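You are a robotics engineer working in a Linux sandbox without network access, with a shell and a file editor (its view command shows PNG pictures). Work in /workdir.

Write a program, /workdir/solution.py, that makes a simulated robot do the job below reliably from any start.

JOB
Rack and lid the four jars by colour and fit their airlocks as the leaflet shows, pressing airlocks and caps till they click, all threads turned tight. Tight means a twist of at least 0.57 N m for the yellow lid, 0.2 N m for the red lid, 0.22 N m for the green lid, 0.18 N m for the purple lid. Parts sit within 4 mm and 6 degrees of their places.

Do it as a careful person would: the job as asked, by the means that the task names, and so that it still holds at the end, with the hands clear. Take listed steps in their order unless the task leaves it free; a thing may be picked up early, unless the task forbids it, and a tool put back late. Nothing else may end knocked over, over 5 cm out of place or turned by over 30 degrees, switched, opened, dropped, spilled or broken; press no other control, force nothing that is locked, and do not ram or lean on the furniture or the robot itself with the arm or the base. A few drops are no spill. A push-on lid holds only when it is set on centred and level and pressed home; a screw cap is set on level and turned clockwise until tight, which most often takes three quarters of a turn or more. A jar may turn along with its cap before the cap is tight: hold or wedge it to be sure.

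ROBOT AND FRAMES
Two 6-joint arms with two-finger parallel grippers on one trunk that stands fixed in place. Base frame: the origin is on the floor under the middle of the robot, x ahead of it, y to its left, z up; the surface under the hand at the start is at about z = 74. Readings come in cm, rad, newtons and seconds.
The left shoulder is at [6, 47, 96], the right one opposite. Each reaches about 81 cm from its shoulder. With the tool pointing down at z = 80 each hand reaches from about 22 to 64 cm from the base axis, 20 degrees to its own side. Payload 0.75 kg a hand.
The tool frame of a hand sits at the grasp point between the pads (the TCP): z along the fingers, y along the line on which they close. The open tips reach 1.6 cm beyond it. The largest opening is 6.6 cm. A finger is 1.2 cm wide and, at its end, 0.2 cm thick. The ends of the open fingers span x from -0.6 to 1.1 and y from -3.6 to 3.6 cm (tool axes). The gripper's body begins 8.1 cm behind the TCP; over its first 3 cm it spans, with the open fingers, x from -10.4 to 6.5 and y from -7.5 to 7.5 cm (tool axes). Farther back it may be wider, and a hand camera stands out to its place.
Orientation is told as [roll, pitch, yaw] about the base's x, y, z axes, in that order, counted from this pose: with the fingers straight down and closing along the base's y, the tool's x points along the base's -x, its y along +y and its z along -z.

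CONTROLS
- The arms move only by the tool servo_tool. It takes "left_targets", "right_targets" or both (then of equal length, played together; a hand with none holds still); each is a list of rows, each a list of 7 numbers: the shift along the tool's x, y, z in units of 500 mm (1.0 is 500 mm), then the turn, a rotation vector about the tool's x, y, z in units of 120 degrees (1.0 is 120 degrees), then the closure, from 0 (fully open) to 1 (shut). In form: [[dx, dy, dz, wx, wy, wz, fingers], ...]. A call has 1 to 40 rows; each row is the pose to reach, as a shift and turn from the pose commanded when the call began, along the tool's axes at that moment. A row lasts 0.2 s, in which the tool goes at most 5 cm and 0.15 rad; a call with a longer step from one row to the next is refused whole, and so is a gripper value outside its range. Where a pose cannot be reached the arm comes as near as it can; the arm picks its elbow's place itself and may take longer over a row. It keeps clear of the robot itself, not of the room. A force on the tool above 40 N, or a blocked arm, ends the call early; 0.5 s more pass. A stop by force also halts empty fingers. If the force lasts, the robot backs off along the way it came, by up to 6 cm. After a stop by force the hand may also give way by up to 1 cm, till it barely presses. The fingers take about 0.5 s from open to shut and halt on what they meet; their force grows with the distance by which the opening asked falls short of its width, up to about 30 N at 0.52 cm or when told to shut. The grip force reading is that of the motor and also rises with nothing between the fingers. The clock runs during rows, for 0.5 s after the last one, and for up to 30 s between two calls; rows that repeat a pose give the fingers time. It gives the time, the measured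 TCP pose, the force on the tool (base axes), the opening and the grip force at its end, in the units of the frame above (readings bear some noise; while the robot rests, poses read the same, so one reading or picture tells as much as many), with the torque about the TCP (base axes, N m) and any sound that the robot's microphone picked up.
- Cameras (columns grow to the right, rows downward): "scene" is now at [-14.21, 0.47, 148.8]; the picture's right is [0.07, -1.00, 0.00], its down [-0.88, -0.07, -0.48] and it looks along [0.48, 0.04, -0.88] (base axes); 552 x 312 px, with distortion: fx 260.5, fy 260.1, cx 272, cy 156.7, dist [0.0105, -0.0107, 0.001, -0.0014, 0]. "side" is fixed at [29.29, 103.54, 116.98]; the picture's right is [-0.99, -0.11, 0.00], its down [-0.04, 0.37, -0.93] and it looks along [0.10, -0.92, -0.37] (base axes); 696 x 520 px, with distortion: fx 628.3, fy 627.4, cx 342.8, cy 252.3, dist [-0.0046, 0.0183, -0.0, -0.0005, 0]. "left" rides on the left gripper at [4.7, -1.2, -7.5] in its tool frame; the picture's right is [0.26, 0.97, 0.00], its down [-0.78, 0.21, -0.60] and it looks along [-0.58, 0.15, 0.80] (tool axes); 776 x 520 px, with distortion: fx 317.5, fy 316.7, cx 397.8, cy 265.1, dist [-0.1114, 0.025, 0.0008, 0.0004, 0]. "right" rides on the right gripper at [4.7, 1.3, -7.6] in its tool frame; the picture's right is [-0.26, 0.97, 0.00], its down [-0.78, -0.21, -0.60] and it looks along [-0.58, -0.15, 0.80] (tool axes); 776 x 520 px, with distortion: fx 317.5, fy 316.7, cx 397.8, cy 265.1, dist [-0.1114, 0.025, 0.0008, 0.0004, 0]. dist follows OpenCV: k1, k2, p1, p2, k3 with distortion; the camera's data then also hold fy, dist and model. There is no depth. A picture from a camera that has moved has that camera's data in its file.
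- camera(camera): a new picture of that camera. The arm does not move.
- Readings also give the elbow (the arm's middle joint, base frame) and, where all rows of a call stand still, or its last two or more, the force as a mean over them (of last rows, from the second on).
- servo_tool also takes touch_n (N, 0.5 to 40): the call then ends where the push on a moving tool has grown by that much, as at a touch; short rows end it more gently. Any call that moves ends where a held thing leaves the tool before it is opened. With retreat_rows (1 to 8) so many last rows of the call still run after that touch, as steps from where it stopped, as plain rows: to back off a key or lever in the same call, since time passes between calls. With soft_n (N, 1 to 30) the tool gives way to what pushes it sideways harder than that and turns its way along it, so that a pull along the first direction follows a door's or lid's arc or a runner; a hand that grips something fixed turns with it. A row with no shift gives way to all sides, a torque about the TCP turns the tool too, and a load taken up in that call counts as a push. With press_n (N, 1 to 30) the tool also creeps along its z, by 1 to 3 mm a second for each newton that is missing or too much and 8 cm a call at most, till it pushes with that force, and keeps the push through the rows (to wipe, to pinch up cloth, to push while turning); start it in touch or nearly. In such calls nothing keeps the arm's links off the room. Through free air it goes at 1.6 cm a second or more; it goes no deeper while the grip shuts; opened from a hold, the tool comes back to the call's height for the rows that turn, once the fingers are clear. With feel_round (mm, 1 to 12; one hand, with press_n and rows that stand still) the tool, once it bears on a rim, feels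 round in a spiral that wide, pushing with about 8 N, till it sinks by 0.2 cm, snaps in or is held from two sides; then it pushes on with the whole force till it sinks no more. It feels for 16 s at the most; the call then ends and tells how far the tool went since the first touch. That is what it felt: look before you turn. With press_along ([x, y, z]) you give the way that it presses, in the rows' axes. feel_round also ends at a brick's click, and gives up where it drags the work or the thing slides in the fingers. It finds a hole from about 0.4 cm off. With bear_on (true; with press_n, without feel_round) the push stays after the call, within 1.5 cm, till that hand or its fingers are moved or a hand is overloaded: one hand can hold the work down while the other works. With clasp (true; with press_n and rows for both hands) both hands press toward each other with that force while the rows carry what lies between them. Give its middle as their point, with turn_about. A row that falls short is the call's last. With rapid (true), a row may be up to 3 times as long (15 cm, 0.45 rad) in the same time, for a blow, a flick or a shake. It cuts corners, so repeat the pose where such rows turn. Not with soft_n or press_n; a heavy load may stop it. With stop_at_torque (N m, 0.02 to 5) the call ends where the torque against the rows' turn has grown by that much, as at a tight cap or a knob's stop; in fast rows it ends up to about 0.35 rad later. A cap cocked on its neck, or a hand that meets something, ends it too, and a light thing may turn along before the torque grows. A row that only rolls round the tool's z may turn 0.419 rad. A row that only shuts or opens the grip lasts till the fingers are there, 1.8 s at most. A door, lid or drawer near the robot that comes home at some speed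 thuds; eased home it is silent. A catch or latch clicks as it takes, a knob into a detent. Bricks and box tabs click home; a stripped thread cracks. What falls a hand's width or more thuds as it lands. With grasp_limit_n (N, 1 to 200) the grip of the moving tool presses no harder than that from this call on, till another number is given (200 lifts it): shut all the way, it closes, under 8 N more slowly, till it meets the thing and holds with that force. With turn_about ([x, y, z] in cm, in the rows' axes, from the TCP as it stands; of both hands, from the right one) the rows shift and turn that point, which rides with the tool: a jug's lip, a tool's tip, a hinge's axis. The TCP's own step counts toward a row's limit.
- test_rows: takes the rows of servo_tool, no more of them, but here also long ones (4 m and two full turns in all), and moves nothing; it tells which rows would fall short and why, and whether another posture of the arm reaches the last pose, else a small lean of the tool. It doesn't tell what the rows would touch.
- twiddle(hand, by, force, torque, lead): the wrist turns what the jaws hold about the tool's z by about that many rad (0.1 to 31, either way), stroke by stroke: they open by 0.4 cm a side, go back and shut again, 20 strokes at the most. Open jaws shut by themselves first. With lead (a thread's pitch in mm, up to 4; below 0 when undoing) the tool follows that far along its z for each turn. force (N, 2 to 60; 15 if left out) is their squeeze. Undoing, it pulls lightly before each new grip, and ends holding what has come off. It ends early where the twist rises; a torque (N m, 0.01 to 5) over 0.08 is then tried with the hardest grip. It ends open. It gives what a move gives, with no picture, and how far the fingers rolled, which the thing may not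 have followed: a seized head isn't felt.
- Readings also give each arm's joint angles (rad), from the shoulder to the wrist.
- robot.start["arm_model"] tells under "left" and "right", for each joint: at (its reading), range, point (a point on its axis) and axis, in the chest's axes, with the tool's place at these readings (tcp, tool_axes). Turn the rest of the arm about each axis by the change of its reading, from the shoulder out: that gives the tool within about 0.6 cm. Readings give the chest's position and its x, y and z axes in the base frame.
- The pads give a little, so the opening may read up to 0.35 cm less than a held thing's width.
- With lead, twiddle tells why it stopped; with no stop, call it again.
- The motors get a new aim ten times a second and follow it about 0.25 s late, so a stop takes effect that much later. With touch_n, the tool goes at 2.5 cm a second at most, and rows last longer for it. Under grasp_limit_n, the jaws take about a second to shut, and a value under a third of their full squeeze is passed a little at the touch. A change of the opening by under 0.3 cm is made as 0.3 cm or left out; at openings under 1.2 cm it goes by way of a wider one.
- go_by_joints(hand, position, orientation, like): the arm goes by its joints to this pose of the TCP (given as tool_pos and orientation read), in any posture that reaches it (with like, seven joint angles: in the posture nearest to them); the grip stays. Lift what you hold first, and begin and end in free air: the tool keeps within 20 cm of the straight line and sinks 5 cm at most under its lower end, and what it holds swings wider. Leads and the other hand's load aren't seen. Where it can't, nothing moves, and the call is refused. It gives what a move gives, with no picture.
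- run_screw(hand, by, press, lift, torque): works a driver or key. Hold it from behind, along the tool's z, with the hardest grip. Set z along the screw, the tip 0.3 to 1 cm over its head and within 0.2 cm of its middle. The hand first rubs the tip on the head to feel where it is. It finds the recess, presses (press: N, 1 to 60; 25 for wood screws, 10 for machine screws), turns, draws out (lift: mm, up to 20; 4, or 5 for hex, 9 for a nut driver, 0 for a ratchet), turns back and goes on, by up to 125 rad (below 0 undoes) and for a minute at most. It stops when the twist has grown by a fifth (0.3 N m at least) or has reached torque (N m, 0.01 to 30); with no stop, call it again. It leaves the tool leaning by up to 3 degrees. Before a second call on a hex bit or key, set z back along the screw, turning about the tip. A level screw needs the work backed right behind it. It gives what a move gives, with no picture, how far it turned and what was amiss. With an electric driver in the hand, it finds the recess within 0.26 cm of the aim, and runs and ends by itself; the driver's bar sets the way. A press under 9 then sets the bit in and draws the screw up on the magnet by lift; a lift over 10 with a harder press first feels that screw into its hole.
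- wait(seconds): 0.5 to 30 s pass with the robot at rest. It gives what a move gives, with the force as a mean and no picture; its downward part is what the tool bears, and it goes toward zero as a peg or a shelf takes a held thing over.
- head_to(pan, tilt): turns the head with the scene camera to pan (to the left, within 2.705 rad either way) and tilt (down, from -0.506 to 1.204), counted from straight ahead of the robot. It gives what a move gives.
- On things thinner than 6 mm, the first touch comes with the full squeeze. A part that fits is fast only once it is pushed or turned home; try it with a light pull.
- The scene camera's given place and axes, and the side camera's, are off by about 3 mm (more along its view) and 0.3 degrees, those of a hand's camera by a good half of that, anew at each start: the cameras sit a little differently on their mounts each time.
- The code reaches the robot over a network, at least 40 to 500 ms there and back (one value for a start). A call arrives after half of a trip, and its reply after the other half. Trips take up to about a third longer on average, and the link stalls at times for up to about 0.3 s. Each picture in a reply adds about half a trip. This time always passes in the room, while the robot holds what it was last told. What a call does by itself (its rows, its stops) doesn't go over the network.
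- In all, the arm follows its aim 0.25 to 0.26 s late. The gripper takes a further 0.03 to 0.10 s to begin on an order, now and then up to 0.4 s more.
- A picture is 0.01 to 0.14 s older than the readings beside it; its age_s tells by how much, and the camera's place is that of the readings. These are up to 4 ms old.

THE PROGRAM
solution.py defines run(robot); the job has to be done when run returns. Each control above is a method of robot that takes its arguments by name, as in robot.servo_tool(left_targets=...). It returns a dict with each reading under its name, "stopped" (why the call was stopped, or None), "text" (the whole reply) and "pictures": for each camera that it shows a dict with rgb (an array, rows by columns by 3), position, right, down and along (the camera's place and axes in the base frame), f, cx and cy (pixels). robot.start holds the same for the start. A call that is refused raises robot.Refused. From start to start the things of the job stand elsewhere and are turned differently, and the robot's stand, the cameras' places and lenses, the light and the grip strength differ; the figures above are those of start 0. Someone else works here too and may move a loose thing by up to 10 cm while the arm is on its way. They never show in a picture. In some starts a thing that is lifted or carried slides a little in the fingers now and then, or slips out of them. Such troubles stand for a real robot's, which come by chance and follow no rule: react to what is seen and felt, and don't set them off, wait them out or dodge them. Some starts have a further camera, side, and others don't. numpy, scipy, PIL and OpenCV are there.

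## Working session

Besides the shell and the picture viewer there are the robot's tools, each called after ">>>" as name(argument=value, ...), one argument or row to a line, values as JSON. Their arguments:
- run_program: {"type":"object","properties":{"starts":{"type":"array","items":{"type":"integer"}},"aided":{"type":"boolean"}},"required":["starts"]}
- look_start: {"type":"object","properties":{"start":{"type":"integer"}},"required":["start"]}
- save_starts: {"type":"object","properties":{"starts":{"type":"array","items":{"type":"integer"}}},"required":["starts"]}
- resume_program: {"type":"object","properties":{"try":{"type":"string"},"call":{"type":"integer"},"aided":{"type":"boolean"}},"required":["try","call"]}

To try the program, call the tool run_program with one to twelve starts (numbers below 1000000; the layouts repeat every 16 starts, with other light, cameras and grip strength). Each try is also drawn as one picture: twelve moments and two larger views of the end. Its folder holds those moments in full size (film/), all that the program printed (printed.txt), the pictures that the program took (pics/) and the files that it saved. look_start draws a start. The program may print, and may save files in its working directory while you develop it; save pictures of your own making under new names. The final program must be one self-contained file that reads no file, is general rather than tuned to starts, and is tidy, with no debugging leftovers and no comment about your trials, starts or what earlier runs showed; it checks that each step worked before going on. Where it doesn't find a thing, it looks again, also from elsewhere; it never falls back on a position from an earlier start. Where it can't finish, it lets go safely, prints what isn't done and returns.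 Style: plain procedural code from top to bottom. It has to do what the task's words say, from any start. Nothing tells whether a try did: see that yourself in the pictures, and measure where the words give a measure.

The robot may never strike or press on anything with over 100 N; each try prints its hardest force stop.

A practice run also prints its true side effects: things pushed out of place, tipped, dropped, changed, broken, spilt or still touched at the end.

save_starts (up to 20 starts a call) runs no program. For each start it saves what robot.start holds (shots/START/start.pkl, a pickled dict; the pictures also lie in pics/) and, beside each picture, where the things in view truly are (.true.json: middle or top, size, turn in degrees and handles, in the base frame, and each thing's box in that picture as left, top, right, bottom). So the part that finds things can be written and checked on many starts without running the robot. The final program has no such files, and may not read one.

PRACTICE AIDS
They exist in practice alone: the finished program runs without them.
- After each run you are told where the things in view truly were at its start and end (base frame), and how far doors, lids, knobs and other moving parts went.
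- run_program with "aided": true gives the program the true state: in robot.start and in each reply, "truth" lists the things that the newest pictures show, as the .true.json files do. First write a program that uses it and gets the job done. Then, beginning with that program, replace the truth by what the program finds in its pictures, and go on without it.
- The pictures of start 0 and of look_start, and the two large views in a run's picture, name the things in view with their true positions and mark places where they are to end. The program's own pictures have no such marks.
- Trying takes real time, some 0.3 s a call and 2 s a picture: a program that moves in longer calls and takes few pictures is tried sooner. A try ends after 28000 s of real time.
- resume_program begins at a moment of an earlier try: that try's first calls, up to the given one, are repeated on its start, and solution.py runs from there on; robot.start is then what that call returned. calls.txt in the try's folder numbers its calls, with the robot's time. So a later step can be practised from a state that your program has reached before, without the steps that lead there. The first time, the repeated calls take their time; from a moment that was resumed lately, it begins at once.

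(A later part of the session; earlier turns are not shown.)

```bash
cd /workdir && cat src/g_space.py src/c_vision.py src/x_dev.py; cat o.py; cat exp.sh
```

```text
# ---------------------------------------------------------------- keeping clear
# A hand is a set of balls: x, y, z in its tool frame, and radius.

BODY = np.array([[x, y, -9.6, 2.3] for x in (-1.5, 1.5) for y in (-6, -3, 0, 3, 6)]
                + [[5.4, y, -8.4, 2.0] for y in (-1.3, 1.3)]
                + [[0, 0, -13, 3.9], [0, 0, -16.5, 3.9], [0, 0, -20, 4.5], [-4.5, 0, -13.5, 2.6], [-8, 0, -12.8, 3.8]])
FINGER_SLICES = np.array([[1.7, 0.55, 0.0, 0.3], [0.7, 0.85, 0.1, 0.7], [-0.5, 1.2, 0.2, 1.2], [-2.0, 1.5, 0.35, 1.8],
                          [-3.6, 1.9, 0.5, 2.4], [-5.2, 2.4, 0.65, 3.1], [-7.0, 2.2, 0.75, 3.4]])
PLATFORM = {"drums": [], "boxes": [([-19.5, 0, 70], [40, 70, 13.3])]}
ENOUGH_ROOM = 2.5


def hand_balls(opening):
    fingers = [[0.3 + across * half, side * (opening / 2 + out), z, 0] for z, half, inner, outer in FINGER_SLICES
               for side in (-1, 1) for across, out in ((-1, inner), (1, inner), (-1, outer), (0, outer), (1, outer))]
    return np.vstack([fingers, BODY])


def surface_points(kind):
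    angle = np.arange(12) * np.pi / 6
    points = [np.c_[radius * np.cos(angle), radius * np.sin(angle), 0 * angle + z]
              for radius, low, high in SHAPES[kind]["drums"] for z in np.linspace(low, high, int((high - low) / 2) + 2)]
    for middle, half in SHAPES[kind]["boxes"]:
        points += [np.linspace(a, b, int(norm(b - a)) + 1) for z in (0.5 - half[2], half[2])
                   for a, b, _ in rectangle_sides(middle + z * UP, *half[:2])]
    return np.vstack(points)


def distance_to(solid, points):
    """How far points, given in a shape's own frame, lie outside it."""
    beyond = [abs(points - middle) - half for middle, half in solid["boxes"]]
    beyond += [np.stack([norm(points[..., :2]) - radius, abs(points[..., 2] - (low + high) / 2) - (high - low) / 2], -1)
               for radius, low, high in solid["drums"]]
    return np.min([norm(np.maximum(b, 0)) + np.minimum(b.max(-1), 0) for b in beyond], 0)


def room_around(points, radii, ignore=()):
    """For each set of balls, the least distance to the furniture and to the things at rest."""
    room = np.full(points.shape[:-1], ENOUGH_ROOM) + radii
    solids = [(SHAPES[thing["kind"]], thing["pose"]) for thing in known_things()
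              if thing["name"] not in ignore and not hand_holding(thing)]
    for solid, frame in solids + FURNITURE + [(PLATFORM, np.eye(4))]:
        reach = np.hypot(solid.get("radius", np.inf), solid.get("half", 0)) + room
        near = (abs(points[..., 1] - frame[1, 3]) < reach) & (abs(points[..., 0] - frame[0, 3]) < reach)
        if near.any():
            room[near] = np.minimum(room[near], distance_to(solid, to_inner(frame, points[near])))
    return (room - radii).min(-1)


def placed_balls(tools, balls):
    return balls[:, :3] @ np.swapaxes(tools[..., :3, :3], -1, -2) + tools[..., None, :3, 3]


def clearance(tools, balls, ignore=()):
    points = placed_balls(tools, balls)
    return np.minimum(room_around(points, balls[:, 3], ignore), (points[..., 2] - balls[:, 3]).min(-1) - TABLE_Z)


def laden_balls(hand):
    loads = [to_outer(inverse(ARM[hand]["tool"]) @ thing["pose"], surface_points(thing["kind"]))
             for thing in known_things() if hand_holding(thing) == hand]
    return np.vstack([hand_balls(ARM[hand]["opening"])] + [np.c_[load, np.zeros(len(load))] for load in loads])


def posture_cost(hand, tools):
    """How awkward each pose is for the arm; infinite where it can't be held."""
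    angles = goal_angles(hand, tools)
    stretch = norm(tools[..., :3, 3] - 19.98 * tools[..., :3, 2] - SHOULDER[hand])
    fold = angles[..., 4] - 0.6 * np.minimum(np.cos(angles[..., 5]), 0)
    fine = ((angles > JOINT_LOW + 0.22) & (angles < JOINT_HIGH - [0.1, 0.07, 0.1, 0.7, 0.2, 0.22])).all(-1)
    fine &= (angles[..., 4] > 0.36) & (stretch < 58.7) & (fold < 2.2)
    cost = (np.maximum(stretch - 51, 0) / 3.5) ** 2 + 2 * ramp(-angles[..., 4], -0.65, -0.36) + 0.06 * angles[..., 5] ** 2
    return np.where(fine, cost, np.inf)


def pointing(heading, tilt):
    """The tool's axes when it points down, leant by tilt toward the heading, its camera on the near side."""
    return turn([0, 0, heading]) @ turn([0, -tilt, 0]) @ TOOL_DOWN


def raised_angles(hand, tool, height):
    inward = unit((SHOULDER[hand] - tool[:3, 3]) * [1, 1, 0])
    tools = np.array([shifted(tool, (height - tool[2, 3]) * UP + inward * back) for back in range(25)])
    return goal_angles(hand, tools[np.argmax(posture_cost(hand, tools) < 5)])


def travel(hand, goal, speed=18.0):
    """Moves to the goal by the lowest route that keeps clear of everything."""
    tool, balls = ARM[hand]["tool"], laden_balls(hand)
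    start, end = true_angles(hand), goal_angles(hand, goal)
    ends = np.array([tool, goal])
    heights = max(tool[2, 3], goal[2, 3]) + np.array([0, 3, 6, 10, 14, 19])
    routes = [[start, end]] + [[start, raised_angles(hand, tool, z), raised_angles(hand, goal, z), end] for z in heights]
    room_at_ends, tried = clearance(ends, balls), []
    for stops in routes:
        if not np.isnan(stops).any():
            path = np.vstack([joint_path(hand, a, b, speed) for a, b in zip(stops, stops[1:])])
            tools = np.array([tool_at(hand, angles) for angles in np.r_[path, (path[1:] + path[:-1]) / 2]])
            wanted = (room_at_ends - 0.3 + 0.25 * norm(tools[:, None, :3, 3] - ends[:, :3, 3])).min(1)
            tried.append(((clearance(tools, balls) - np.minimum(wanted, 2.0)).min(), path))
            if tried[-1][0] >= 0:
                break
    margin, path = max(tried, key=lambda route: route[0], default=(-np.inf, None))
    return margin > -1.2 and follow({hand: path})


def park(hand):
    side = np.sign(SHOULDER[hand][1])
    spot = pose([28, 50 * side, 105], pointing(0, 0.1))
    return norm(ARM[hand]["tool"][:3, 3] - spot[:3, 3]) < 6 or travel(hand, spot, 22)


def go_to_see(hand, point, distance, slant=25, swing=0):
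    """Puts the hand's camera so far from the point; it looks down at about this slant and swing, in degrees."""
    bearing = np.arctan2(*(point - SHOULDER[hand])[1::-1])
    turns = np.array([[a, b] for a in range(-90, 91, 15) for b in range(-20, 51, 10)])
    spot = ARM[hand]["mount"][:3, 3] * [1, 0, 1] + distance * np.array([-0.28, 0, 0.96])
    tools = np.array([pose(point, pointing(bearing + a * DEG, b * DEG)) @ pose(-spot) for a, b in turns])
    cost = posture_cost(hand, tools) + (((turns - [swing, slant - 16]) / [25, 12]) ** 2).sum(1)
    cost += 40 * (ENOUGH_ROOM - clearance(tools, laden_balls(hand)))
    return cost.min() < 60 and park(OTHER[hand]) and travel(hand, tools[np.argmin(cost)])


# ---------------------------------------------------------------- pictures

def make_view(picture):
    """The picture with its lens and with its camera's frame as the robot tells it."""
    left, _, right = np.linalg.svd(np.array([picture["right"], picture["down"], picture["along"]]).T)
    rgb = cv2.GaussianBlur(np.asarray(picture["rgb"], np.float32), (0, 0), 0.7)
    lens = (picture["f"], picture.get("fy", picture["f"]), picture["cx"] - 0.5, picture["cy"] - 0.5,
            *picture.get("dist", np.zeros(5))[:4])
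    return {"rgb": rgb, "lens": lens, "frame": pose(picture["position"], left @ right),
            "hidden": np.zeros(rgb.shape[:2], np.uint8)}


def project(view, points):
    """Pixels of points; points behind the camera fall far outside the picture."""
    fx, fy, cx, cy, k1, k2, p1, p2 = view["lens"]
    inner = to_inner(view["frame"], points)
    depth = np.maximum(inner[..., 2], 0.25 * norm(inner[..., :2]) + 1e-6)
    x, y = inner[..., 0] / depth, inner[..., 1] / depth
    r2 = x * x + y * y
    gain = 1 + k1 * r2 + k2 * r2 * r2
    return np.stack([fx * (x * gain + 2 * p1 * x * y + p2 * (r2 + 2 * x * x)) + cx,
                     fy * (y * gain + 2 * p2 * x * y + p1 * (r2 + 2 * y * y)) + cy], -1)


def sight_lines(view, pixels):
    fx, fy, cx, cy = view["lens"][:4]
    flat = cv2.undistortPoints(np.asarray(pixels, float).reshape(-1, 1, 2),
                               np.array([[fx, 0, cx], [0, fy, cy], [0, 0, 1]]), np.array(view["lens"][4:]))
    lines = unit(np.c_[flat.reshape(-1, 2), np.ones(len(flat))]) @ view["frame"][:3, :3].T
    return lines.reshape(np.shape(pixels)[:-1] + (3,))


def point_at_height(view, pixels, z):
    lines, eye = sight_lines(view, pixels), view["frame"][:3, 3]
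    return eye + lines * ((z - eye[2]) / np.minimum(lines[..., 2:], -1e-3))


def in_sight(view, pixels, border=3):
    height, width = view["hidden"].shape
    x, y = np.rint(np.clip(pixels, -1, 9999)).astype(int).T
    inside = (x >= border) & (x < width - border) & (y >= border) & (y < height - border)
    return (inside & (view["hidden"][np.clip(y, 0, height - 1), np.clip(x, 0, width - 1)] == 0)).T


def sample(image, pixels):
    flat = np.asarray(pixels, np.float32).reshape(len(pixels), -1, 2)
    values = cv2.remap(image, flat[..., 0], flat[..., 1], cv2.INTER_LINEAR, borderMode=cv2.BORDER_REPLICATE)
    return values.reshape(np.shape(pixels)[:-1] + image.shape[2:])


def hide_fingers(view, tool, opening):
    blend = np.linspace(0, 1, 5)[:, None, None, None]
    for side in (-1, 1):
        for piece in FINGER:
            corners = (piece + [0, opening / 2, 0]) * [1, side, 1]
            points = (corners[:, None] * blend + corners[None] * (1 - blend)).reshape(-1, 3)
            pixels = np.clip(project(view, to_outer(tool, points)), -3000, 3000)
            cv2.fillConvexPoly(view["hidden"], cv2.convexHull(pixels.astype(np.int32)), 1)
    near = cv2.dilate(view["hidden"], np.ones((25, 25), np.uint8)) > 0
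    core = cv2.erode(view["hidden"], np.ones((13, 13), np.uint8)) > 0
    black = (view["rgb"].max(2) < 75) & (np.ptp(view["rgb"], axis=2) < 28)
    view["hidden"] = cv2.dilate((core | (near & black)).astype(np.uint8), np.ones((7, 7), np.uint8))


def chroma(rgb):
    logs = np.log(rgb + 8)
    return logs[..., 0] - logs[..., 1], logs[..., 2] - logs[..., 1]


def likeness(rgb, colour):
    """How well pixels match a part's colour, from 0 to 1."""
    red, blue = chroma(rgb)
    if colour == "yellow":
        return ramp(-red - blue, 0.28, 0.44) * ramp(red, -0.05, 0.03)
    if colour == "red":
        return ramp(red + blue, 0.1, 0.3) * ramp(-blue, -0.15, -0.05) * ramp(red, 0.2, 0.35)
    if colour == "green":
        return ramp(-red, 0.03, 0.15) * ramp(-blue, 0.08, 0.2)
    if colour == "purple":
        return ramp(red, 0.03, 0.13) * ramp(blue, 0.05, 0.2)
    if colour == "blue":
        return ramp(blue - red, 0.15, 0.35) * ramp(-red, 0.0, 0.1) * ramp(blue, -0.02, 0.06)
    grey = ramp(-np.hypot(red - 0.03, blue + 0.05), -0.3, -0.16)
    return grey * (ramp(rgb[..., 1], 60, 110) if colour == "white" else ramp(rgb[..., 1], 45, 70))


# ---------------------------------------------------------------- matching shapes to edges

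def outline_of(kind, frame, eye):
    """The edge points that face the eye: position, tangent, outward direction, cue, edge number."""
    rows, eye = SHAPES[kind]["edges"], to_inner(frame, eye)
    toward = unit(eye - rows[:, :3])
    a, b = ((rows[:, i:i + 3] * toward).sum(1) + (norm(rows[:, i:i + 3]) == 0) for i in (6, 9))
    is_outline = (np.maximum(a, b) > 0.03) & (np.minimum(a, b) < 0.03)
    cue = np.where(is_outline, rows[:, 15], np.where(np.minimum(a, b) > 0.15, rows[:, 16], 0))
    outward = np.where(is_outline[:, None], rows[:, 6:9] + rows[:, 9:12], rows[:, 12:15])
    found = [np.c_[rows[:, :6], outward, cue, rows[:, 17]][cue > 0]]
    for number, (r0, z0, r1, z1, flank_cue) in enumerate(SHAPES[kind]["flanks"]):
        cosine = (r0 + (r1 - r0) * (eye[2] - z0) / (z1 - z0)) / (norm(eye[:2]) + 1e-9)
        if abs(cosine) < 0.8:
            for side in (-1, 1):
                angle = np.arctan2(eye[1], eye[0]) + side * np.arccos(cosine)
                radial = np.array([np.cos(angle), np.sin(angle), 0])
                line = straight(radial * r0 + UP * z0, radial * r1 + UP * z1, UP, UP, radial, flank_cue, "none", 0.33)
                found.append(np.c_[line[:, :6], line[:, 12:16], np.full(len(line), 100 + number)])
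    found, rotation = np.vstack(found), frame[:3, :3].T
    return np.c_[to_outer(frame, found[:, :3]), found[:, 3:6] @ rotation, found[:, 6:9] @ rotation, found[:, 9:]]


def slab_span(start, way, low, high):
    way = np.where(abs(way) < 1e-9, 1e-9, way)
    a, b = (low - start) / way, (high - start) / way
    return np.minimum(a, b), np.maximum(a, b)


def blocks_sight(solid, frame, points, eye, grow):
    """Which of the points the thing hides from the eye."""
    start = to_inner(frame, points)
    way = to_inner(frame, eye) - start
    blocked = np.zeros(len(points), bool)
    for middle, half in solid["boxes"]:
        enter, leave = slab_span(start - middle, way, -np.array(half) - grow, np.array(half) + grow)
        blocked |= np.maximum(enter.max(1), 0) < np.minimum(leave.min(1), 1)
    for radius, low, high in solid["drums"]:
        enter, leave = slab_span(start[:, 2], way[:, 2], low - grow, high + grow)
        length2 = (way[:, :2] ** 2).sum(1) + 1e-9
        nearest = -(start[:, :2] * way[:, :2]).sum(1) / length2
        room = (radius + grow) ** 2 - ((start[:, :2] + nearest[:, None] * way[:, :2]) ** 2).sum(1)
        half = np.sqrt(np.maximum(room, 0) / length2)
        blocked |= np.maximum(np.maximum(enter, nearest - half), 0) < np.minimum(np.minimum(leave, nearest + half), 1)
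    return blocked


def visible_edges(view, thing, scene):
    """The thing's edge points that this picture can show, with their pixels and pixel gradients."""
    eye = view["frame"][:3, 3]
    rows = outline_of(thing["kind"], thing["pose"], eye)
    whole = max(len(rows), 1)
    rows = rows[in_sight(view, project(view, rows[:, :3]))]
    line = thing["pose"][:3, 3] - eye
    reach = np.hypot(SHAPES[thing["kind"]]["radius"], SHAPES[thing["kind"]]["half"])
    for other in scene:
        offset = other["pose"][:3, 3] - eye
        apart = norm(offset - line * np.clip(offset @ line / (line @ line), 0, 1))
        other_reach = np.hypot(SHAPES[other["kind"]]["radius"], SHAPES[other["kind"]]["half"])
        if len(rows) and other["name"] != thing["name"] and apart < reach + other_reach:
            lifted = rows[:, :3] + 0.5 * unit(eye - rows[:, :3])
            grow = -0.2 if SHAPES[other["kind"]]["boxes"] else 0.1
            rows = rows[~blocks_sight(SHAPES[other["kind"]], other["pose"], lifted, eye, grow)]
    if len(rows) and thing["kind"] in ("airlock", "holder"):
        lifted = rows[:, :3] + 0.8 * unit(eye - rows[:, :3])
        rows = rows[~blocks_sight(SHAPES[thing["kind"]], thing["pose"], lifted, eye, -0.1)]
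    pixels = project(view, rows[:, :3])
    slopes = (project(view, rows[:, None, :3] + 0.01 * np.eye(3)) - pixels[:, None]) / 0.01
    tangent, outward = (np.einsum("nk,nkp->np", rows[:, i:i + 3], slopes) for i in (3, 6))
    normal = unit(tangent[:, ::-1] * [1, -1])
    normal *= np.where((normal * outward).sum(1) < 0, -1, 1)[:, None]
    return {"points": rows[:, :3], "pixels": pixels, "normal": normal, "cue": rows[:, 9].astype(int),
            "number": rows[:, 10].astype(int), "slope": np.einsum("nkp,np->nk", slopes, normal),
            "share": len(rows) / whole}


def cue_response(cue, colour, profile):
    """Along each profile: a strength that peaks on an edge, and how much that edge is of the sought sort."""
    inside, middle, outside = profile[:, :-6], profile[:, 3:-3], profile[:, 6:]
    if cue in ("line", "pale line"):
        weights = [-1 / 3] * 3 if cue == "line" else [0, 0, 1]
        a, m, b = inside @ weights, middle @ weights, outside @ weights
        return 2 * m - a - b, ramp((m - np.maximum(a, b)) / (abs(a + b) / 2 + 10), 0.03, 0.15)
    strength = norm(profile[:, 4:-2] - profile[:, 2:-4])
    inside, outside = profile[:, 1:-5], profile[:, 5:-1]
    sharp = ramp(strength / (middle.mean(-1) + 25), 0.03, 0.16)
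    lighter = np.log((inside.mean(-1) + 8) / (outside.mean(-1) + 8))
    if cue == "darker":
        fitting = ramp(-lighter, 0.02, 0.2)
    elif cue == "brighter":
        fitting = ramp(lighter, 0.02, 0.2)
    elif cue in ("greyer", "pale"):
        fitting = ramp(np.subtract(*chroma(outside)) - np.subtract(*chroma(inside)), 0.03, 0.16)
        fitting = np.maximum(fitting * ramp(inside[..., 1], 40, 60), (cue == "pale") * likeness(inside, "white"))
    elif cue == "hole":
        fitting = ramp(-lighter, 0.1, 0.4) * likeness(outside, colour)
    elif cue == "any":
        fitting = 1.0
    elif cue == "crease":
        fitting = likeness(inside, colour) * likeness(outside, colour) * ramp(abs(lighter), 0.04, 0.2)
    else:
        colour = colour if cue == "own" else cue
        fitting = likeness(inside, colour) * (1 - 0.85 * likeness(profile[:, 6:], colour))
    return strength, sharp * fitting


def search_edges(view, edges, colour, reach):
    """Adds to each edge point its likeliest matches along the normal: offsets in pixels, and scores."""
    steps = np.arange(-reach - 4, reach + 5)
    normal = edges["normal"]
    spots = edges["pixels"][:, None] + steps[:, None] * normal[:, None]
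    along = (normal[:, ::-1] * [1, -1])[:, None]
    profile = sum(sample(view["rgb"], spots + k * along) for k in (-1, 0, 1)) / 3
    strength = np.zeros((len(normal), 2 * reach + 3))
    score = np.zeros_like(strength)
    for cue in np.unique(edges["cue"]):
        rows = edges["cue"] == cue
        strength[rows], score[rows] = cue_response(CUES[cue], colour, profile[rows])
    before, here, after = strength[:, :-2], strength[:, 1:-1], strength[:, 2:]
    score = score[:, 1:-1] * (here > before) * (here >= after) * in_sight(view, spots[:, 4:-4], 2)
    offset = steps[4:-4] + np.clip(0.5 * (after - before) / np.maximum(2 * here - before - after, 1e-6), -0.5, 0.5)
    best = np.argsort(0.002 * abs(offset) * (score > 0) - score, axis=1)[:, :3]
    edges["offset"] = np.take_along_axis(offset, best, 1)
    edges["score"] = np.take_along_axis(score, best, 1)
    return edges


def pose_slopes(edges, pivot):
    """Pixels that each edge point moves along its normal for a shift, and a turn about the pivot."""
    return np.c_[edges["slope"], np.cross(edges["points"] - pivot, edges["slope"])]


def agreement(offset, score, moved, width):
    return score * np.exp(-0.5 * ((offset - moved[..., None]) / width) ** 2)


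def match_of(edges):
    """From 0 to 1: how well the edge points lie on their matches."""
    width = np.hypot(1.5, 0.04 * norm(edges["slope"]))[:, None]
    return agreement(edges["offset"], edges["score"], np.zeros(len(width)), width).max(1).mean()


def solve_edges(slopes, offset, score, information, mean, width, noise):
    """The step that best lays the edge points on their matches, given a Gaussian belief about it.

    Matches are weighed softly within a width that shrinks. Also returns the points' weights.
    """
    step = np.zeros(len(mean))
    for width in np.geomspace(width, np.maximum(0.4 * width, 0.9), 5):
        pull = agreement(offset, score, slopes @ step, np.reshape(width, (-1, 1)))
        total = pull.sum(1)
        aim = (pull * offset).sum(1) / (total + 1e-9)
        weight = total / (total + 0.25) / (noise ** 2 + (width - 0.9) ** 2)
        step = np.linalg.solve(information + slopes.T @ (slopes * weight[:, None]),
                               information @ mean + slopes.T @ (weight * aim))
    return step, weight


import os, pickle, time, types, traceback
np.set_printoptions(precision=2, suppress=True, linewidth=190)
DEV = {"calls": 0, "depth": 0, "t0": time.time(), "out": None}
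def note(*a): print("%4d %4.0f" % (DEV["calls"], ROBOT.get("reading", {}).get("t", 0)) + " " * DEV["depth"], *a, file=DEV["out"], flush=True)
def slim(r):
    return dict(r, pictures={c: dict(p, rgb=cv2.imencode(".jpg", p["rgb"], [cv2.IMWRITE_JPEG_QUALITY, 97, cv2.IMWRITE_JPEG_SAMPLING_FACTOR, cv2.IMWRITE_JPEG_SAMPLING_FACTOR_444])[1]) for c, p in r.get("pictures", {}).items()})
def state(cov=False): return dict(THINGS=THINGS, ARM=ARM, TABLE=TABLE, FURNITURE=FURNITURE, BELIEF=dict(errors=BELIEF["errors"], cov=BELIEF["cov"] if cov else np.diag(BELIEF["cov"]).copy()))
def record(*a): pickle.dump((DEV["calls"],) + a, DEV["log"]); DEV["log"].flush()
def logged(robot):
    def wrap(name):
        def call(**kw):
            assert ROBOT["reading"]["t"] < DEV.get("limit", 2000), "too long"
            r = getattr(robot, name)(**kw); DEV["calls"] += 1; record(name, kw, slim(r))
            if "truth" in r: DEV["truth"] = r["truth"]
            x = [l for l in r.get("text", "").split("\n") if "heard" in l]
            if r.get("stopped") or x: note("!!", r.get("stopped"), x, [r.get(h + "_ft_force") for h in HANDS])
            return r
        return call
    return types.SimpleNamespace(start=robot.start, Refused=robot.Refused, **{n: wrap(n) for n in ("servo_tool", "camera", "head_to", "wait")})
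def vec(v): return "(" + ",".join("%.2f" % x for x in v) + ")"
def tilt_of(f): return np.arccos(np.clip(f[2, 2], -1, 1)) / DEG
def tell(t):
    s = "%s%s t%.0f m%.2f s%.2f" % (t["name"], vec(t["pose"][:3, 3]), tilt_of(t["pose"]), t["match"], t["share"])
    T = DEV.get("truth", [])
    if T and THINGS["rack"]["known"]:
        off = THINGS["rack"]["pose"][:3, 3] - T[0]["centre"]
        c = [(norm(t["pose"][:3, 3] - off - x["centre"]), i) for i, x in enumerate(T) if x["name"].endswith(t["kind"]) and x["name"].startswith(t["colour"])]
        if c and min(c)[0] < 3: x = T[min(c)[1]]; s += " err%s T%d" % (vec(t["pose"][:3, 3] - off - x["centre"]), x["tilt"])
    return s
def short(a):
    if isinstance(a, dict):
        if "kind" in a: return tell(a)
        if "hold" in a: return "grasp %s g%d sl%.0f c%.1f o%.1f" % (a["hand"], a["index"][1], SLANTS[a["index"][2]] / DEG, a["cost"], a["opening"])
        if "pose" in a: return "@%s%s t%.0f" % (a.get("on"), vec(a["pose"][:3, 3]), tilt_of(a["pose"]))
        return ""
    if isinstance(a, np.ndarray): return vec(a[:3, 3]) if a.shape == (4, 4) else vec(a) if a.shape == (3,) else ""
    if isinstance(a, tuple): return " ".join(map(short, a))
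    if isinstance(a, list): return ""
    return "%.2f" % a if isinstance(a, float) else str(a)
def trace(name, before=True, after=True, save=False):
    f = globals()[name]
    def g(*a, **k):
        if save: record("checkpoint", name, state(True))
        if before: note(">" + name, short(a))
        focus = DEV.get("focus"); DEV["focus"] = next((x for x in a if isinstance(x, dict) and "kind" in x), focus); DEV["depth"] += 1
        try: r = f(*a, **k)
        finally: DEV["depth"] -= 1; DEV["focus"] = focus
        if after is True or (after == "fail" and not r): note("<" + name, "" if before else short(a), "=", short(r))
        return r
    globals()[name] = g
for n in ("fit_all", "screw_tight", "bring", "slide_rack"): trace(n, after=False, save=True)
for n in ("survey", "search", "put", "enter", "tighten_with_both_hands", "set_aside"): trace(n)
for n in ("pick", "press_home", "sits_in", "float_is_in", "twist_felt", "lose", "accept_sighting", "best_place", "best_grasp"): trace(n, before=False)
for n in ("travel", "go_to_see", "follow", "holds_still"): trace(n, before=False, after="fail")
_look, _run, _shut, _refit = look, run, shut_on, refit
def look(hand, roughly=False):
    v = _look(hand, roughly); record("look", {k: v[k] for k in ("frame", "camera")}, state()); t = DEV.get("focus")
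    note("look", hand[0], tell(t) if t else "", "rack m%.2f" % THINGS["rack"]["match"], *(["in" + vec(t["local"][:3, 3])] if t and t["on"] in HANDS else []))
    return v
def shut_on(hand, thing):
    r = _shut(hand, thing); note("shut", r, ARM[hand]["opening"], ROBOT["reading"][hand + "_finger_force"]); return r
def refit(view, thing):
    m, p = thing["match"], thing["pose"]; _refit(view, thing)
    if thing["match"] != m: note("refit m%.2f" % m, vec(thing["pose"][:3, 3] - p[:3, 3]), tell(thing))
def restore(robot, path, call):
    f = open(path, "rb")
    while True:
        r = pickle.load(f)
        if r[0] == call and r[1] == "checkpoint": break
    s = r[3]; THINGS.update(s["THINGS"]); ARM.update(s["ARM"]); TABLE.update(s["TABLE"]); FURNITURE[:] = s["FURNITURE"]; BELIEF.update(s["BELIEF"]); DEV["calls"] = call
    ROBOT.update(robot=robot, heard=""); take_reading(robot.wait(seconds=0.5))
def run(robot):
    DEV.update(out=open("out.txt", "w"), log=open("log.pkl", "wb")); record("start", {}, slim(robot.start))
    try: globals().get("experiment", _run)(logged(robot))
    except Exception: note(traceback.format_exc()); print(traceback.format_exc()[-300:])
    note("END", [next_step(c) for c in COLOURS], "real %.0f cpu %.0f" % (time.time() - DEV["t0"], time.process_time()))
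    for t in known_things(): note("  ", tell(t), t["on"])
#!/usr/bin/env python3
"""o.py run start [from to] [-l]  compact log"""
import sys,re
a=[x for x in sys.argv[1:] if x[0]!='-'];L='-l' in sys.argv
lo,hi=(int(a[2]),int(a[3])) if len(a)>2 else (0,99999)
for l in open(f'/workdir/runs/{int(a[0]):03d}_start{a[1]}/out.txt'):
    m=re.match(r'\s*(\d+)\s+(\d+)( +)(.*)',l)
    if not m: print(l.rstrip()[:160]);continue
    c,t,sp,s=m.groups()
    if not lo<=int(c)<=hi: continue
    if not L:
        if s.startswith(('look','<best_grasp','>enter','>put','refit','<accept')) or re.search(r'^<(sits_in|enter|put|float_is_in|press_home).*= True',s) or s.startswith('shut True') or re.search(r'<pick.*= (left|right)',s) or ('sits_in' in s and '0.85 = False' in s): continue
        s=re.sub(r' m\d\.\d\d s\d\.\d\d','',s)
    if s.startswith('<best_place'): s='place'+s[s.rindex('='):]
    if s.startswith('<accept'): s='found'+s[len(s)//2+4:-7]
    s=re.sub(r'(\d\d\.\d)\d',r'\1',s).replace('0.','.') if 0 else re.sub(r'(\d\d\.\d)\d',r'\1',s)
    print(c,t,re.sub(r' +',' ',s)[:170])
#!/bin/bash
cat /workdir/src/[a-j]_*.py /workdir/src/x_dev.py $1 > /workdir/solution.py
python3 /workdir/chk.py
```

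```bash
cd /workdir && python3 - <<'E'
s=open('o.py').read()
s=s.replace("if not m: print(l.rstrip()[:160]);continue","if not m:\n        if hi==99999 and ('Error' in l or 'solution.py' in l and ', in g' not in l): print(l.strip()[-60:])\n        continue")
open('o.py','w').write(s)
E
cat t25.py; cat an.py; cat dev.py | head -80; ls ex
```

```text
from dev import *
run,s,lo,hi=map(int,sys.argv[1:5]);h=sys.argv[5];c=sys.argv[6];o=[]
for r in log_of(run,s):
    if lo<=r[0]<=hi and r[1]=='servo_tool' and r[3][OTHER[h]+'_grip_width']<6:
        q=r[3];T={x['name']:x for x in q['truth']};z=read_pose(q,h)[:3,2]
        o.append('%.2f/%.2f/%.3f/%d,%d'%(-np.dot(q[h+'_wrist_torque'],z)-.07,np.dot(q[OTHER[h]+'_wrist_torque'],z),read_angles(q,h)[5],T[c+' lid']['yaw'],T[c+' banded jar']['yaw']))
print(' '.join(o))
#!/usr/bin/env python3
"""an.py run [starts]: anomalies, one paragraph a start"""
import sys,re,glob
run=int(sys.argv[1]);S=sys.argv[2:] or sorted((d.split('start')[1] for d in glob.glob(f'/workdir/runs/{run:03d}_start*')),key=int)
for s in S:
    out=[];tw=[];cur=''
    for l in open(f'/workdir/runs/{run:03d}_start{s}/out.txt'):
        m=re.match(r'\s*(\d+)\s+(\d+)( +)(.*)',l)
        if not m: continue
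        c,t,sp,x=m.groups();n=re.search(r'(\w+ \w+)\(',x);n=n.group(1).replace(' ','') if n else ''
        if x.startswith('>enter'): c0=int(c);cur=n
        elif x.startswith('<enter') and (int(c)-c0>14 or 'False' in x): out.append(f'{c0}:enter {cur} {int(c)-c0}c'+' FAIL'*('False' in x))
        elif x.startswith('<twist_felt'): tw.append(float(x.split()[-1]))
        elif x.startswith('<tighten'): out.append(f'{c}:tw{len(tw)} {min(tw[-3:] or [0])}-{max(tw or [0])}'+' FAIL'*('True' not in x));tw=[]
        elif x.startswith('<lose'): out.append(f'{c}:lose {n}')
        elif x.startswith('>search'): t0=int(t)
        elif x.startswith('<search') and (int(t)-t0>30): out.append(f'{c}:search {int(t)-t0}s {x.split()[-1]}')
        elif x.startswith('!!') and 'snap' not in x: out.append(f'{c}:!!'+(re.search(r'heard: \w+',x) or re.search(r'at \d+ N|blocked',x) or [x[:40]])[0])
        elif x.startswith('<best_place') and '= ' in x and '@None' in x.split('= ')[1]: out.append(f'{c}:via {n}')
        elif x.startswith('<best_place') and '= inf' in x: out.append(f'{c}:noplace {n}')
        elif x.startswith('<pick') and x.endswith('None'): out.append(f'{c}:nopick')
        elif x.startswith('<best_grasp') and 'cinf' in x: out.append(f'{c}:nograsp {n}')
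        elif re.match(r'<(sits_in|press_home|float_is_in|travel|follow|holds_still).*False',x) or x.startswith(('>set_aside','shut False','>nudge','>straighten')): out.append(f'{c}:{x.split()[0].strip("<>")} {n}')
        elif x.startswith('END'): out.append(f'{t}s {x[:x.index("]")+1]}')
        elif x.startswith('Traceback'): out.append('CRASH')
    o=[a for a,b in zip(out,['']+out) if a.split(':',1)[-1]!=b.split(':',1)[-1]]
    print(f'== {s}:','; '.join(o[:34]+['...'+o[-1]]*(len(o)>34)))
"""offline helpers"""
import glob,pickle,sys,json,time
import numpy as np, cv2
np.set_printoptions(precision=2,suppress=True,linewidth=190)
for _f in sorted(glob.glob('/workdir/src/[a-j]_*.py')): exec(compile(open(_f).read(),_f,'exec'),globals())
def from_truth(T):
    out=[]
    for i,t in enumerate(T):
        w=t['name'].split();k=w[-1]
        R=turn([0,0,t['yaw']*DEG]) if k=='rack' else np.eye(3)
        out.append({'name':f'{k}{i}','kind':k,'colour':w[0],'pose':pose(t['centre'],R),'tilt':t['tilt']})
    return out
def draw(view,things,scene=None,sc=2,mask=True):
    im=cv2.resize(view['rgb'].astype(np.uint8),None,fx=sc,fy=sc,interpolation=cv2.INTER_CUBIC)
    if mask:
        cs,_=cv2.findContours(cv2.resize(view['hidden'],None,fx=sc,fy=sc),cv2.RETR_LIST,cv2.CHAIN_APPROX_NONE);cv2.drawContours(im,cs,-1,(90,90,255),1)
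    for t in things:
        e=visible_edges(view,t,scene if scene is not None else things)
        if not len(e['pixels']): continue
        search_edges(view,e,t['colour'],3);g=agreement(e['offset'],e['score'],np.zeros(len(e['pixels'])),1.2).max(1)
        for p,a in zip(e['pixels'],g): cv2.circle(im,tuple((((p+.5)*sc-.5)*16).astype(int)),16,(0,255,255) if a>.3 else (255,0,255),-1,cv2.LINE_AA,4)
    return im
def show(ims,cols=2,name='a'):
    h=max(i.shape[0] for i in ims);w=max(i.shape[1] for i in ims);W=np.zeros((h*((len(ims)+cols-1)//cols),w*min(cols,len(ims)),3),np.uint8)
    for k,i in enumerate(ims): W[k//cols*h:k//cols*h+i.shape[0],k%cols*w:k%cols*w+i.shape[1]]=i
    cv2.imwrite(f'/workdir/v/{name}.png',W[...,::-1])
def load_views(s,run='011'):
    L=pickle.load(open(f'/workdir/runs/{run}_start{s}/log.pkl','rb'));V,T=pickle.load(open(f'/workdir/runs/{run}_start{s}/views.pkl','rb'));out=[]
    for tag,i,d,tools in V:
        p=dict(L[i][2]['pictures'][d['camera']]);p['rgb']=cv2.imdecode(p['rgb'],1);v=make_view(p);v.update(d,tag=tag,raw=p['rgb'],tools=tools,index=i)
        if d['camera'] in HANDS: hide_fingers(v,tools[d['camera']],6.6)
        out.append(v)
    return out,T
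def crop(v,p,half,size=200,im=None):
    c=project(v,np.array(p));k=v['lens'][0]/norm(v['frame'][:3,3]-p)*half;s=size/2/k
    return cv2.warpAffine(v['raw'] if im is None else im,np.array([[s,0,size/2-s*c[0]],[0,s,size/2-s*c[1]]]),(size,size),flags=cv2.INTER_CUBIC)
def label(im,t): cv2.putText(im,t,(2,11),0,.4,(0,0,0),3);cv2.putText(im,t,(2,11),0,.4,(255,255,0));return im
_LOGS={}
def log_of(run,s):
    if (run,s) not in _LOGS:
        f=open(f'/workdir/runs/{run:03d}_start{s}/log.pkl','rb');out=[]
        try:
            while True: out.append(pickle.load(f))
        except EOFError: pass
        _LOGS[run,s]=out
    return _LOGS[run,s]
def set_state(st):
    st=pickle.loads(pickle.dumps(st));THINGS.clear();THINGS.update(st['THINGS']);ARM.update(st['ARM']);TABLE.update(st['TABLE']);FURNITURE[:]=st['FURNITURE'];BELIEF.update(st['BELIEF'])
    if BELIEF['cov'].ndim==1: BELIEF['cov']=np.diag(BELIEF['cov'])
def view_at(run,s,call):
    """the view of the look at or before this call, with the state after it"""
    L=log_of(run,s);r=[r for r in L if r[1]=='look' and r[0]<=call][-1];c=[x for x in L if x[0]==r[0] and x[1]=='camera'][0]
    set_state(r[3]);cam=r[2]['camera'];p=dict(c[3]['pictures'][cam]);p['rgb']=cv2.imdecode(p['rgb'],1);v=make_view(p);v['told']=v['frame'];v.update(r[2],raw=p['rgb'],truth=c[3].get('truth'),call=r[0])
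    hide_fingers(v,ARM[cam]['tool'],ARM[cam]['opening']);return v
def snap(run,s,call,name=None,half=5,size=330,marks=True):
    v=view_at(run,s,call)
    if name is None: return label(cv2.resize(draw(v,known_things(),sc=1) if marks else v['raw'],None,fx=size/520,fy=size/520,interpolation=cv2.INTER_AREA)[::-1,::-1].copy(),f'{s}:{v["call"]}')
    p=THINGS[name]['pose'][:3,3];c=project(v,p);k=v['lens'][0]/norm(v['frame'][:3,3]-p)*half;sc=size/2/k
    im=cv2.warpAffine(v['raw'],np.array([[sc,0,size/2-sc*c[0]],[0,sc,size/2-sc*c[1]]]),(size,size),flags=cv2.INTER_CUBIC)
    for t in known_things() if marks else ():
        e=matched_edges(v,t,3)
        if e:
            g=agreement(e['offset'],e['score'],np.zeros(len(e['pixels'])),1.5).max(1)
            for q,a in zip(e['pixels'],g): cv2.circle(im,tuple(np.clip(((q-c)*sc+size/2)*16,-9999,99999).astype(int).tolist()),20,(0,255,255) if a>.3 else (255,0,255),-1,cv2.LINE_AA,4)
    return label(im[::-1,::-1].copy(),f'{s}:{v["call"]} {name} m{THINGS[name]["match"]:.2f}')
crack.py
e1.py
e2.py
e3.py
e4.py
e5.py
e6.py
e7.py
```

```bash
cd /workdir && ./an.py 14 | cut -c1-900
```

```text
== 0: 37:lose float2; 316:!!at 43 N; 316:follow ; 307:enter yellowjar 21c; 328:tw31 0.65-0.69; 398:tw21 0.33-0.34; 485:tw37 0.23-0.38 FAIL; 517:enter greenjar 48c; 565:tw6 0.34-0.37; 656:tw37 0.32-0.95 FAIL; 730:tw37 0.91-0.98 FAIL; 803:tw37 0.46-0.95 FAIL; 888:tw37 0.93-0.99 FAIL; 962:tw37 0.68-0.99 FAIL; 1037:tw37 0.83-0.99 FAIL; CRASH; 2005s END ['airlock', 'airlock', 'airlock', 'turn']
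== 1: 137:lose purplejar; 140:nopick; 154:via purplejar; 223:enter purplelid 17c; 377:tw21 0.65-0.69; 437:tw10 0.29-0.33; 514:tw26 0.32-0.36; 596:tw33 0.28-0.33; 697:lose airlock3; 697:holds_still airlock3; 697:shut ; 698:lose airlock3; 700:nopick; 727:lose float4; 794:search 183s False; 892:enter cap2 17c; 1063:search 183s False; 1856s END [None, None, None, 'airlock']
== 2: 328:tw27 0.7-0.73; 405:tw28 0.28-0.33; 472:tw17 0.31-0.34; 527:tw5 0.26-0.32; 531:nograsp airlock2; 531:nograsp airlock3; 553:nograsp airlock2; 553:nograsp airlock3; 580:nograsp airlock2; 613:lose float4; 615:lose float1; 618:lose airlock3; 621:nopick; 621:nograsp airlock3; 635:lose airlock2; 638:nopick; 638:nograsp airlock3; 647:lose airlock2; 647:holds_still airlock2; 647:shut ; 648:lose airlock2; 650:nopick; 650:nograsp airlock3; 654:lose float2; 678:nograsp airlock3; 695:lose float3; 698:nopick; 710:lose float1; 713:nopick; 723:lose float2; 723:lose float3; 726:lose float4; 729:nopick; 747:lose float2; ...1917s END [None, None, None, 'airlock']
== 4: 60:lose yellowjar; 97:enter greenjar 20c; 341:tw26 0.77-0.77; 419:tw27 0.3-0.34; 486:tw16 0.3-0.34; 546:tw9 0.27-0.28; 638:sits_in airlock4; 723:lose float2; 724:nopick; 790:via cap2; 909:travel ; 1481s END [None, None, None, None]
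== 5: 137:lose greenjar; 140:nopick; 158:via greenjar; 372:tw37 0.54-0.64 FAIL; 420:tw12 0.7-0.73; 484:tw15 0.29-0.3; 571:tw37 0.23-0.31 FAIL; 613:tw5 0.32-0.38; 669:tw6 0.27-0.29; 768:enter airlock4 20c; 966:lose cap4; 969:nopick; 986:via cap3; 1065:enter cap1 17c; 1089:travel ; 1887s END [None, None, None, None]
== 7: 81:lose greenjar; 82:nopick; 144:lose redjar; 147:nopick; 161:via redjar; 229:enter purplelid 17c; 390:tw25 0.68-0.7; 463:tw24 0.37-0.39; 523:tw5 0.36-0.38; 609:tw36 0.32-0.36; 736:lose float3; 827:lose float4; 830:nopick; 846:via float4; 894:via cap2; 1020:travel ; CRASH; 2003s END [None, None, None, None]
== 8: 59:lose redjar; 151:via redjar; 375:tw26 0.66-0.7; 461:tw37 0.27-0.38 FAIL; 503:tw6 0.32-0.34; 528:!!!! stopped in row 7 (left hand): the hel; 528:follow ; 529:lose greenjar; 529:lose greenlid; 529:holds_still greenlid; 529:lose greenlid; 529:holds_still greenlid; 529:lose greenlid; 529:holds_still greenlid; 529:tw0 0-0 FAIL; 587:tw10 0.28-0.35; 657:enter airlock2 21c; 680:follow ; 723:via float3; 814:travel ; 814:nopick; 814:travel ; 814:nopick; 814:travel ; 814:nopick; 814:travel ; 814:nopick; 824:via cap1; 1011:search 224s True; 1015:lose greenjar; 1121:search 237s False; CRASH; 2001s END [None, None, 'jar', None]
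== 9: 14:lose float4; 335:tw32 0.65-0.67; 399:tw12 0.3-0.32; 479:tw29 0.33-0.36; 535:tw5 0.31-0.41; 661:lose airlock2; 693:via float4; 732:lose float1; 915:travel ; 1609s END [None, None, None, None]
== 11: 83:lose greenjar; 84:nopick; 121:!!!! stopped in row 6 (left hand): the hel; 121:follow ; 121:travel ; 121:lose yellowjar; 121:holds_still yellowjar; 136:via yellowjar; 183:via redjar; 416:!!at 41 N; 416:follow ; 407:enter yellowjar 20c; 427:tw37 0.6-0.73 FAIL; 485:tw22 0.68-0.7; 549:tw16 0.29-0.32; 624:tw27 0.35-0.4; 693:tw19 0.31-0.37; 838:lose float1; 841:nopick; 851:via float1; 967:float_is_in float3; 997:lose float3; 999:nopick; 1002:lose float3; 1003:nopick; 1118:search 269s False; 1158:enter cap4 17c; CRASH; 2002s END [None, None, 'cap', 'float']
== 12: 30:lose float2; 142:lose greenjar; 143:nopick; 160:lose greenjar; 163:lose purplelid; 163:nopick; 184:via greenjar; 242:lose float1; 234:enter purplelid 17c; 398:tw25 0.66-0.69; 467:tw18 0.3-0.32; 527:tw8 0.31-0.36; 585:tw8 0.29-0.32; 655:lose float4; 732:search 42s True; 736:lose float1; 737:nopick; 758:lose float2; 761:nopick; 800:lose float1; 803:nopick; 815:lose float1; 815:lose float2; 818:nopick; 892:lose float3; 895:nopick; 900:nograsp float3; 913:enter cap4 17c; 991:nograsp float3; 1748s END [None, None, None, 'float']
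```

```bash
cd /workdir && python3 t25.py 14 0 255 310 left yellow; echo; python3 t25.py 14 0 420 480 right green 2>&1 | tail -1; echo;  python3 t25.py 14 0 420 480 left green 2>&1 | tail -1; echo; python3 t25.py 14 0 590 650 right purple | tail -1; ./o.py 14 0 400 420
```

```text
-0.11/0.27/0.878/-57,132 0.06/0.27/0.897/-58,132 0.10/0.21/0.925/-60,132 0.00/0.25/0.946/-61,132 -0.05/0.21/0.976/-63,132 -0.03/0.19/0.997/-64,132 -0.10/0.18/1.026/-66,132 0.13/0.25/1.079/-70,132 0.24/0.20/1.086/-70,132 0.18/0.24/1.110/-72,132 0.17/0.33/1.131/-73,132 0.35/0.25/1.143/-74,132 0.41/0.27/1.150/-75,132 0.40/0.37/1.159/-75,132 0.42/0.39/1.173/-76,132 0.49/0.28/1.180/-77,131 0.47/0.38/1.192/-77,131 0.45/0.41/1.203/-78,131 0.47/0.42/1.215/-79,131 0.48/0.41/1.215/-79,131 0.49/0.49/1.230/-80,131 0.46/0.57/1.237/-80,131 0.52/0.55/1.246/-81,131 0.67/0.50/1.251/-81,131 0.65/0.52/1.251/-81,131 0.57/0.51/1.264/-82,131 0.54/0.51/1.264/-82,131 0.56/0.55/1.276/-83,131 0.61/0.55/1.276/-83,131 0.69/0.56/1.285/-83,131 0.66/0.57/1.285/-83,131 0.66/0.62/1.292/-84,131 0.35/0.48/1.292/-84,131

-0.04/0.02/-0.173/-11,153 -0.04/-0.02/-0.173/-116,152 -0.07/-0.17/-0.173/161,109 -0.10/0.02/-0.173/160,109 -0.06/0.01/-0.173/160,109 -0.05/0.07/-0.173/168,119 -0.09/-0.20/-1.368/168,119 -0.00/-0.14/-1.326/168,119 -0.01/-0.11/-1.344/168,119 -0.22/-0.21/-1.342/168,119 -0.24/0.14/-1.342/168,119 -0.19/-0.32/-1.342/168,119 -0.25/-0.34/-1.342/168,119 -0.21/-0.01/-1.342/167,119 -0.20/0.13/-1.342/167,119 -0.17/0.14/-1.342/167,119 -0.21/0.11/-1.342/166,119 -0.21/0.16/-1.342/166,119 -0.20/0.08/-1.342/165,119 -0.16/0.14/-1.342/165,119 -0.21/0.21/-1.342/165,119 -0.22/0.13/-1.342/165,119 -0.19/0.07/-1.342/164,119 -0.19/0.07/-1.342/164,119 -0.20/-0.00/-1.342/163,119 -0.13/-0.13/-1.342/163,119 -0.15/-0.52/-1.340/163,119 -0.12/-0.54/-1.340/162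,119 -0.18/0.00/-1.340/162,119 -0.10/-0.10/-1.340/162,119 -0.23/0.06/-1.340/162,119 -0.19/0.17/-1.340/162,119 -0.18/0.16/-1.340/162,119 -0.18/0.17/-1.340/161,119 -0.22/0.21/-1.340/161,119 -0.19/0.14/-1.342/161,119 -0.13/-0.11/-1.342/160,119 -0.14/-0.12/-1.342/160,119 -0.11/-0.12/-1.342/160,119 -0.14/-0.11/-1.342/160,119 -0.12/-0.36/-1.342/159,119 -0.11/-0.35/-1.342/159,119 -0.15/-0.15/-1.342/159,119 -0.20/0.04/-1.342/158,119 -0.17/-0.11/-1.342/158,119 -0.11/-0.29/-1.342/158,119 -0.11/-0.55/-1.340/158,119 -0.16/-0.01/-1.340/158,119 -0.12/0.02/-1.342/157,117 -0.10/0.04/-1.321/157,117 -0.13/0.06/-0.185/157,117 -0.12/0.06/-0.185/160,120 -0.11/-0.01/-0.185/160,120 -0.11/0.02/-0.185/159,120 -0.08/-0.04/-0.185/159,119

0.00/-0.31/0.881/168,119 0.12/-0.20/0.883/168,119 0.15/-0.17/0.888/168,119 0.18/-0.12/0.895/168,119 0.13/-0.04/0.904/167,119 0.18/-0.04/0.918/167,119 0.19/-0.02/0.918/167,119 0.24/-0.01/0.930/166,119 0.18/0.05/0.930/166,119 0.20/0.04/0.942/165,119 0.19/0.06/0.944/165,119 0.20/0.07/0.956/165,119 0.25/0.14/0.956/165,119 0.20/0.16/0.965/164,119 0.16/0.13/0.974/164,119 0.17/0.16/0.983/163,119 0.18/0.11/0.993/163,119 0.18/0.14/1.002/163,119 0.20/0.16/1.009/162,119 0.33/0.18/1.012/162,119 0.34/0.12/1.012/162,119 0.29/0.19/1.014/162,119 0.27/0.21/1.021/162,119 0.26/0.24/1.021/162,119 0.28/0.17/1.028/161,119 0.29/0.17/1.033/161,119 0.29/0.28/1.033/161,119 0.23/0.27/1.047/160,119 0.20/0.28/1.049/160,119 0.20/0.31/1.061/160,119 0.21/0.29/1.061/160,119 0.34/0.25/1.075/159,119 0.30/0.24/1.075/159,119 0.27/0.28/1.075/159,119 0.27/0.36/1.089/158,119 0.27/0.33/1.091/158,119 0.24/0.28/1.091/158,119 0.39/0.34/1.094/158,119 0.13/0.26/1.094/158,119

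402 743 >screw_tight greenTraceback (most recent call last):
  File "/workdir/t25.py", line 6, in <module>
    o.append('%.2f/%.2f/%.3f/%d,%d'%(-np.dot(q[h+'_wrist_torque'],z)-.07,np.dot(q[OTHER[h]+'_wrist_torque'],z),read_angles(q,h)[5],T[c+' lid']['yaw'],T[c+' banded jar']['yaw']))
                                                                                                                                   ~^^^^^^^^^^
KeyError: 'purple lid'
```

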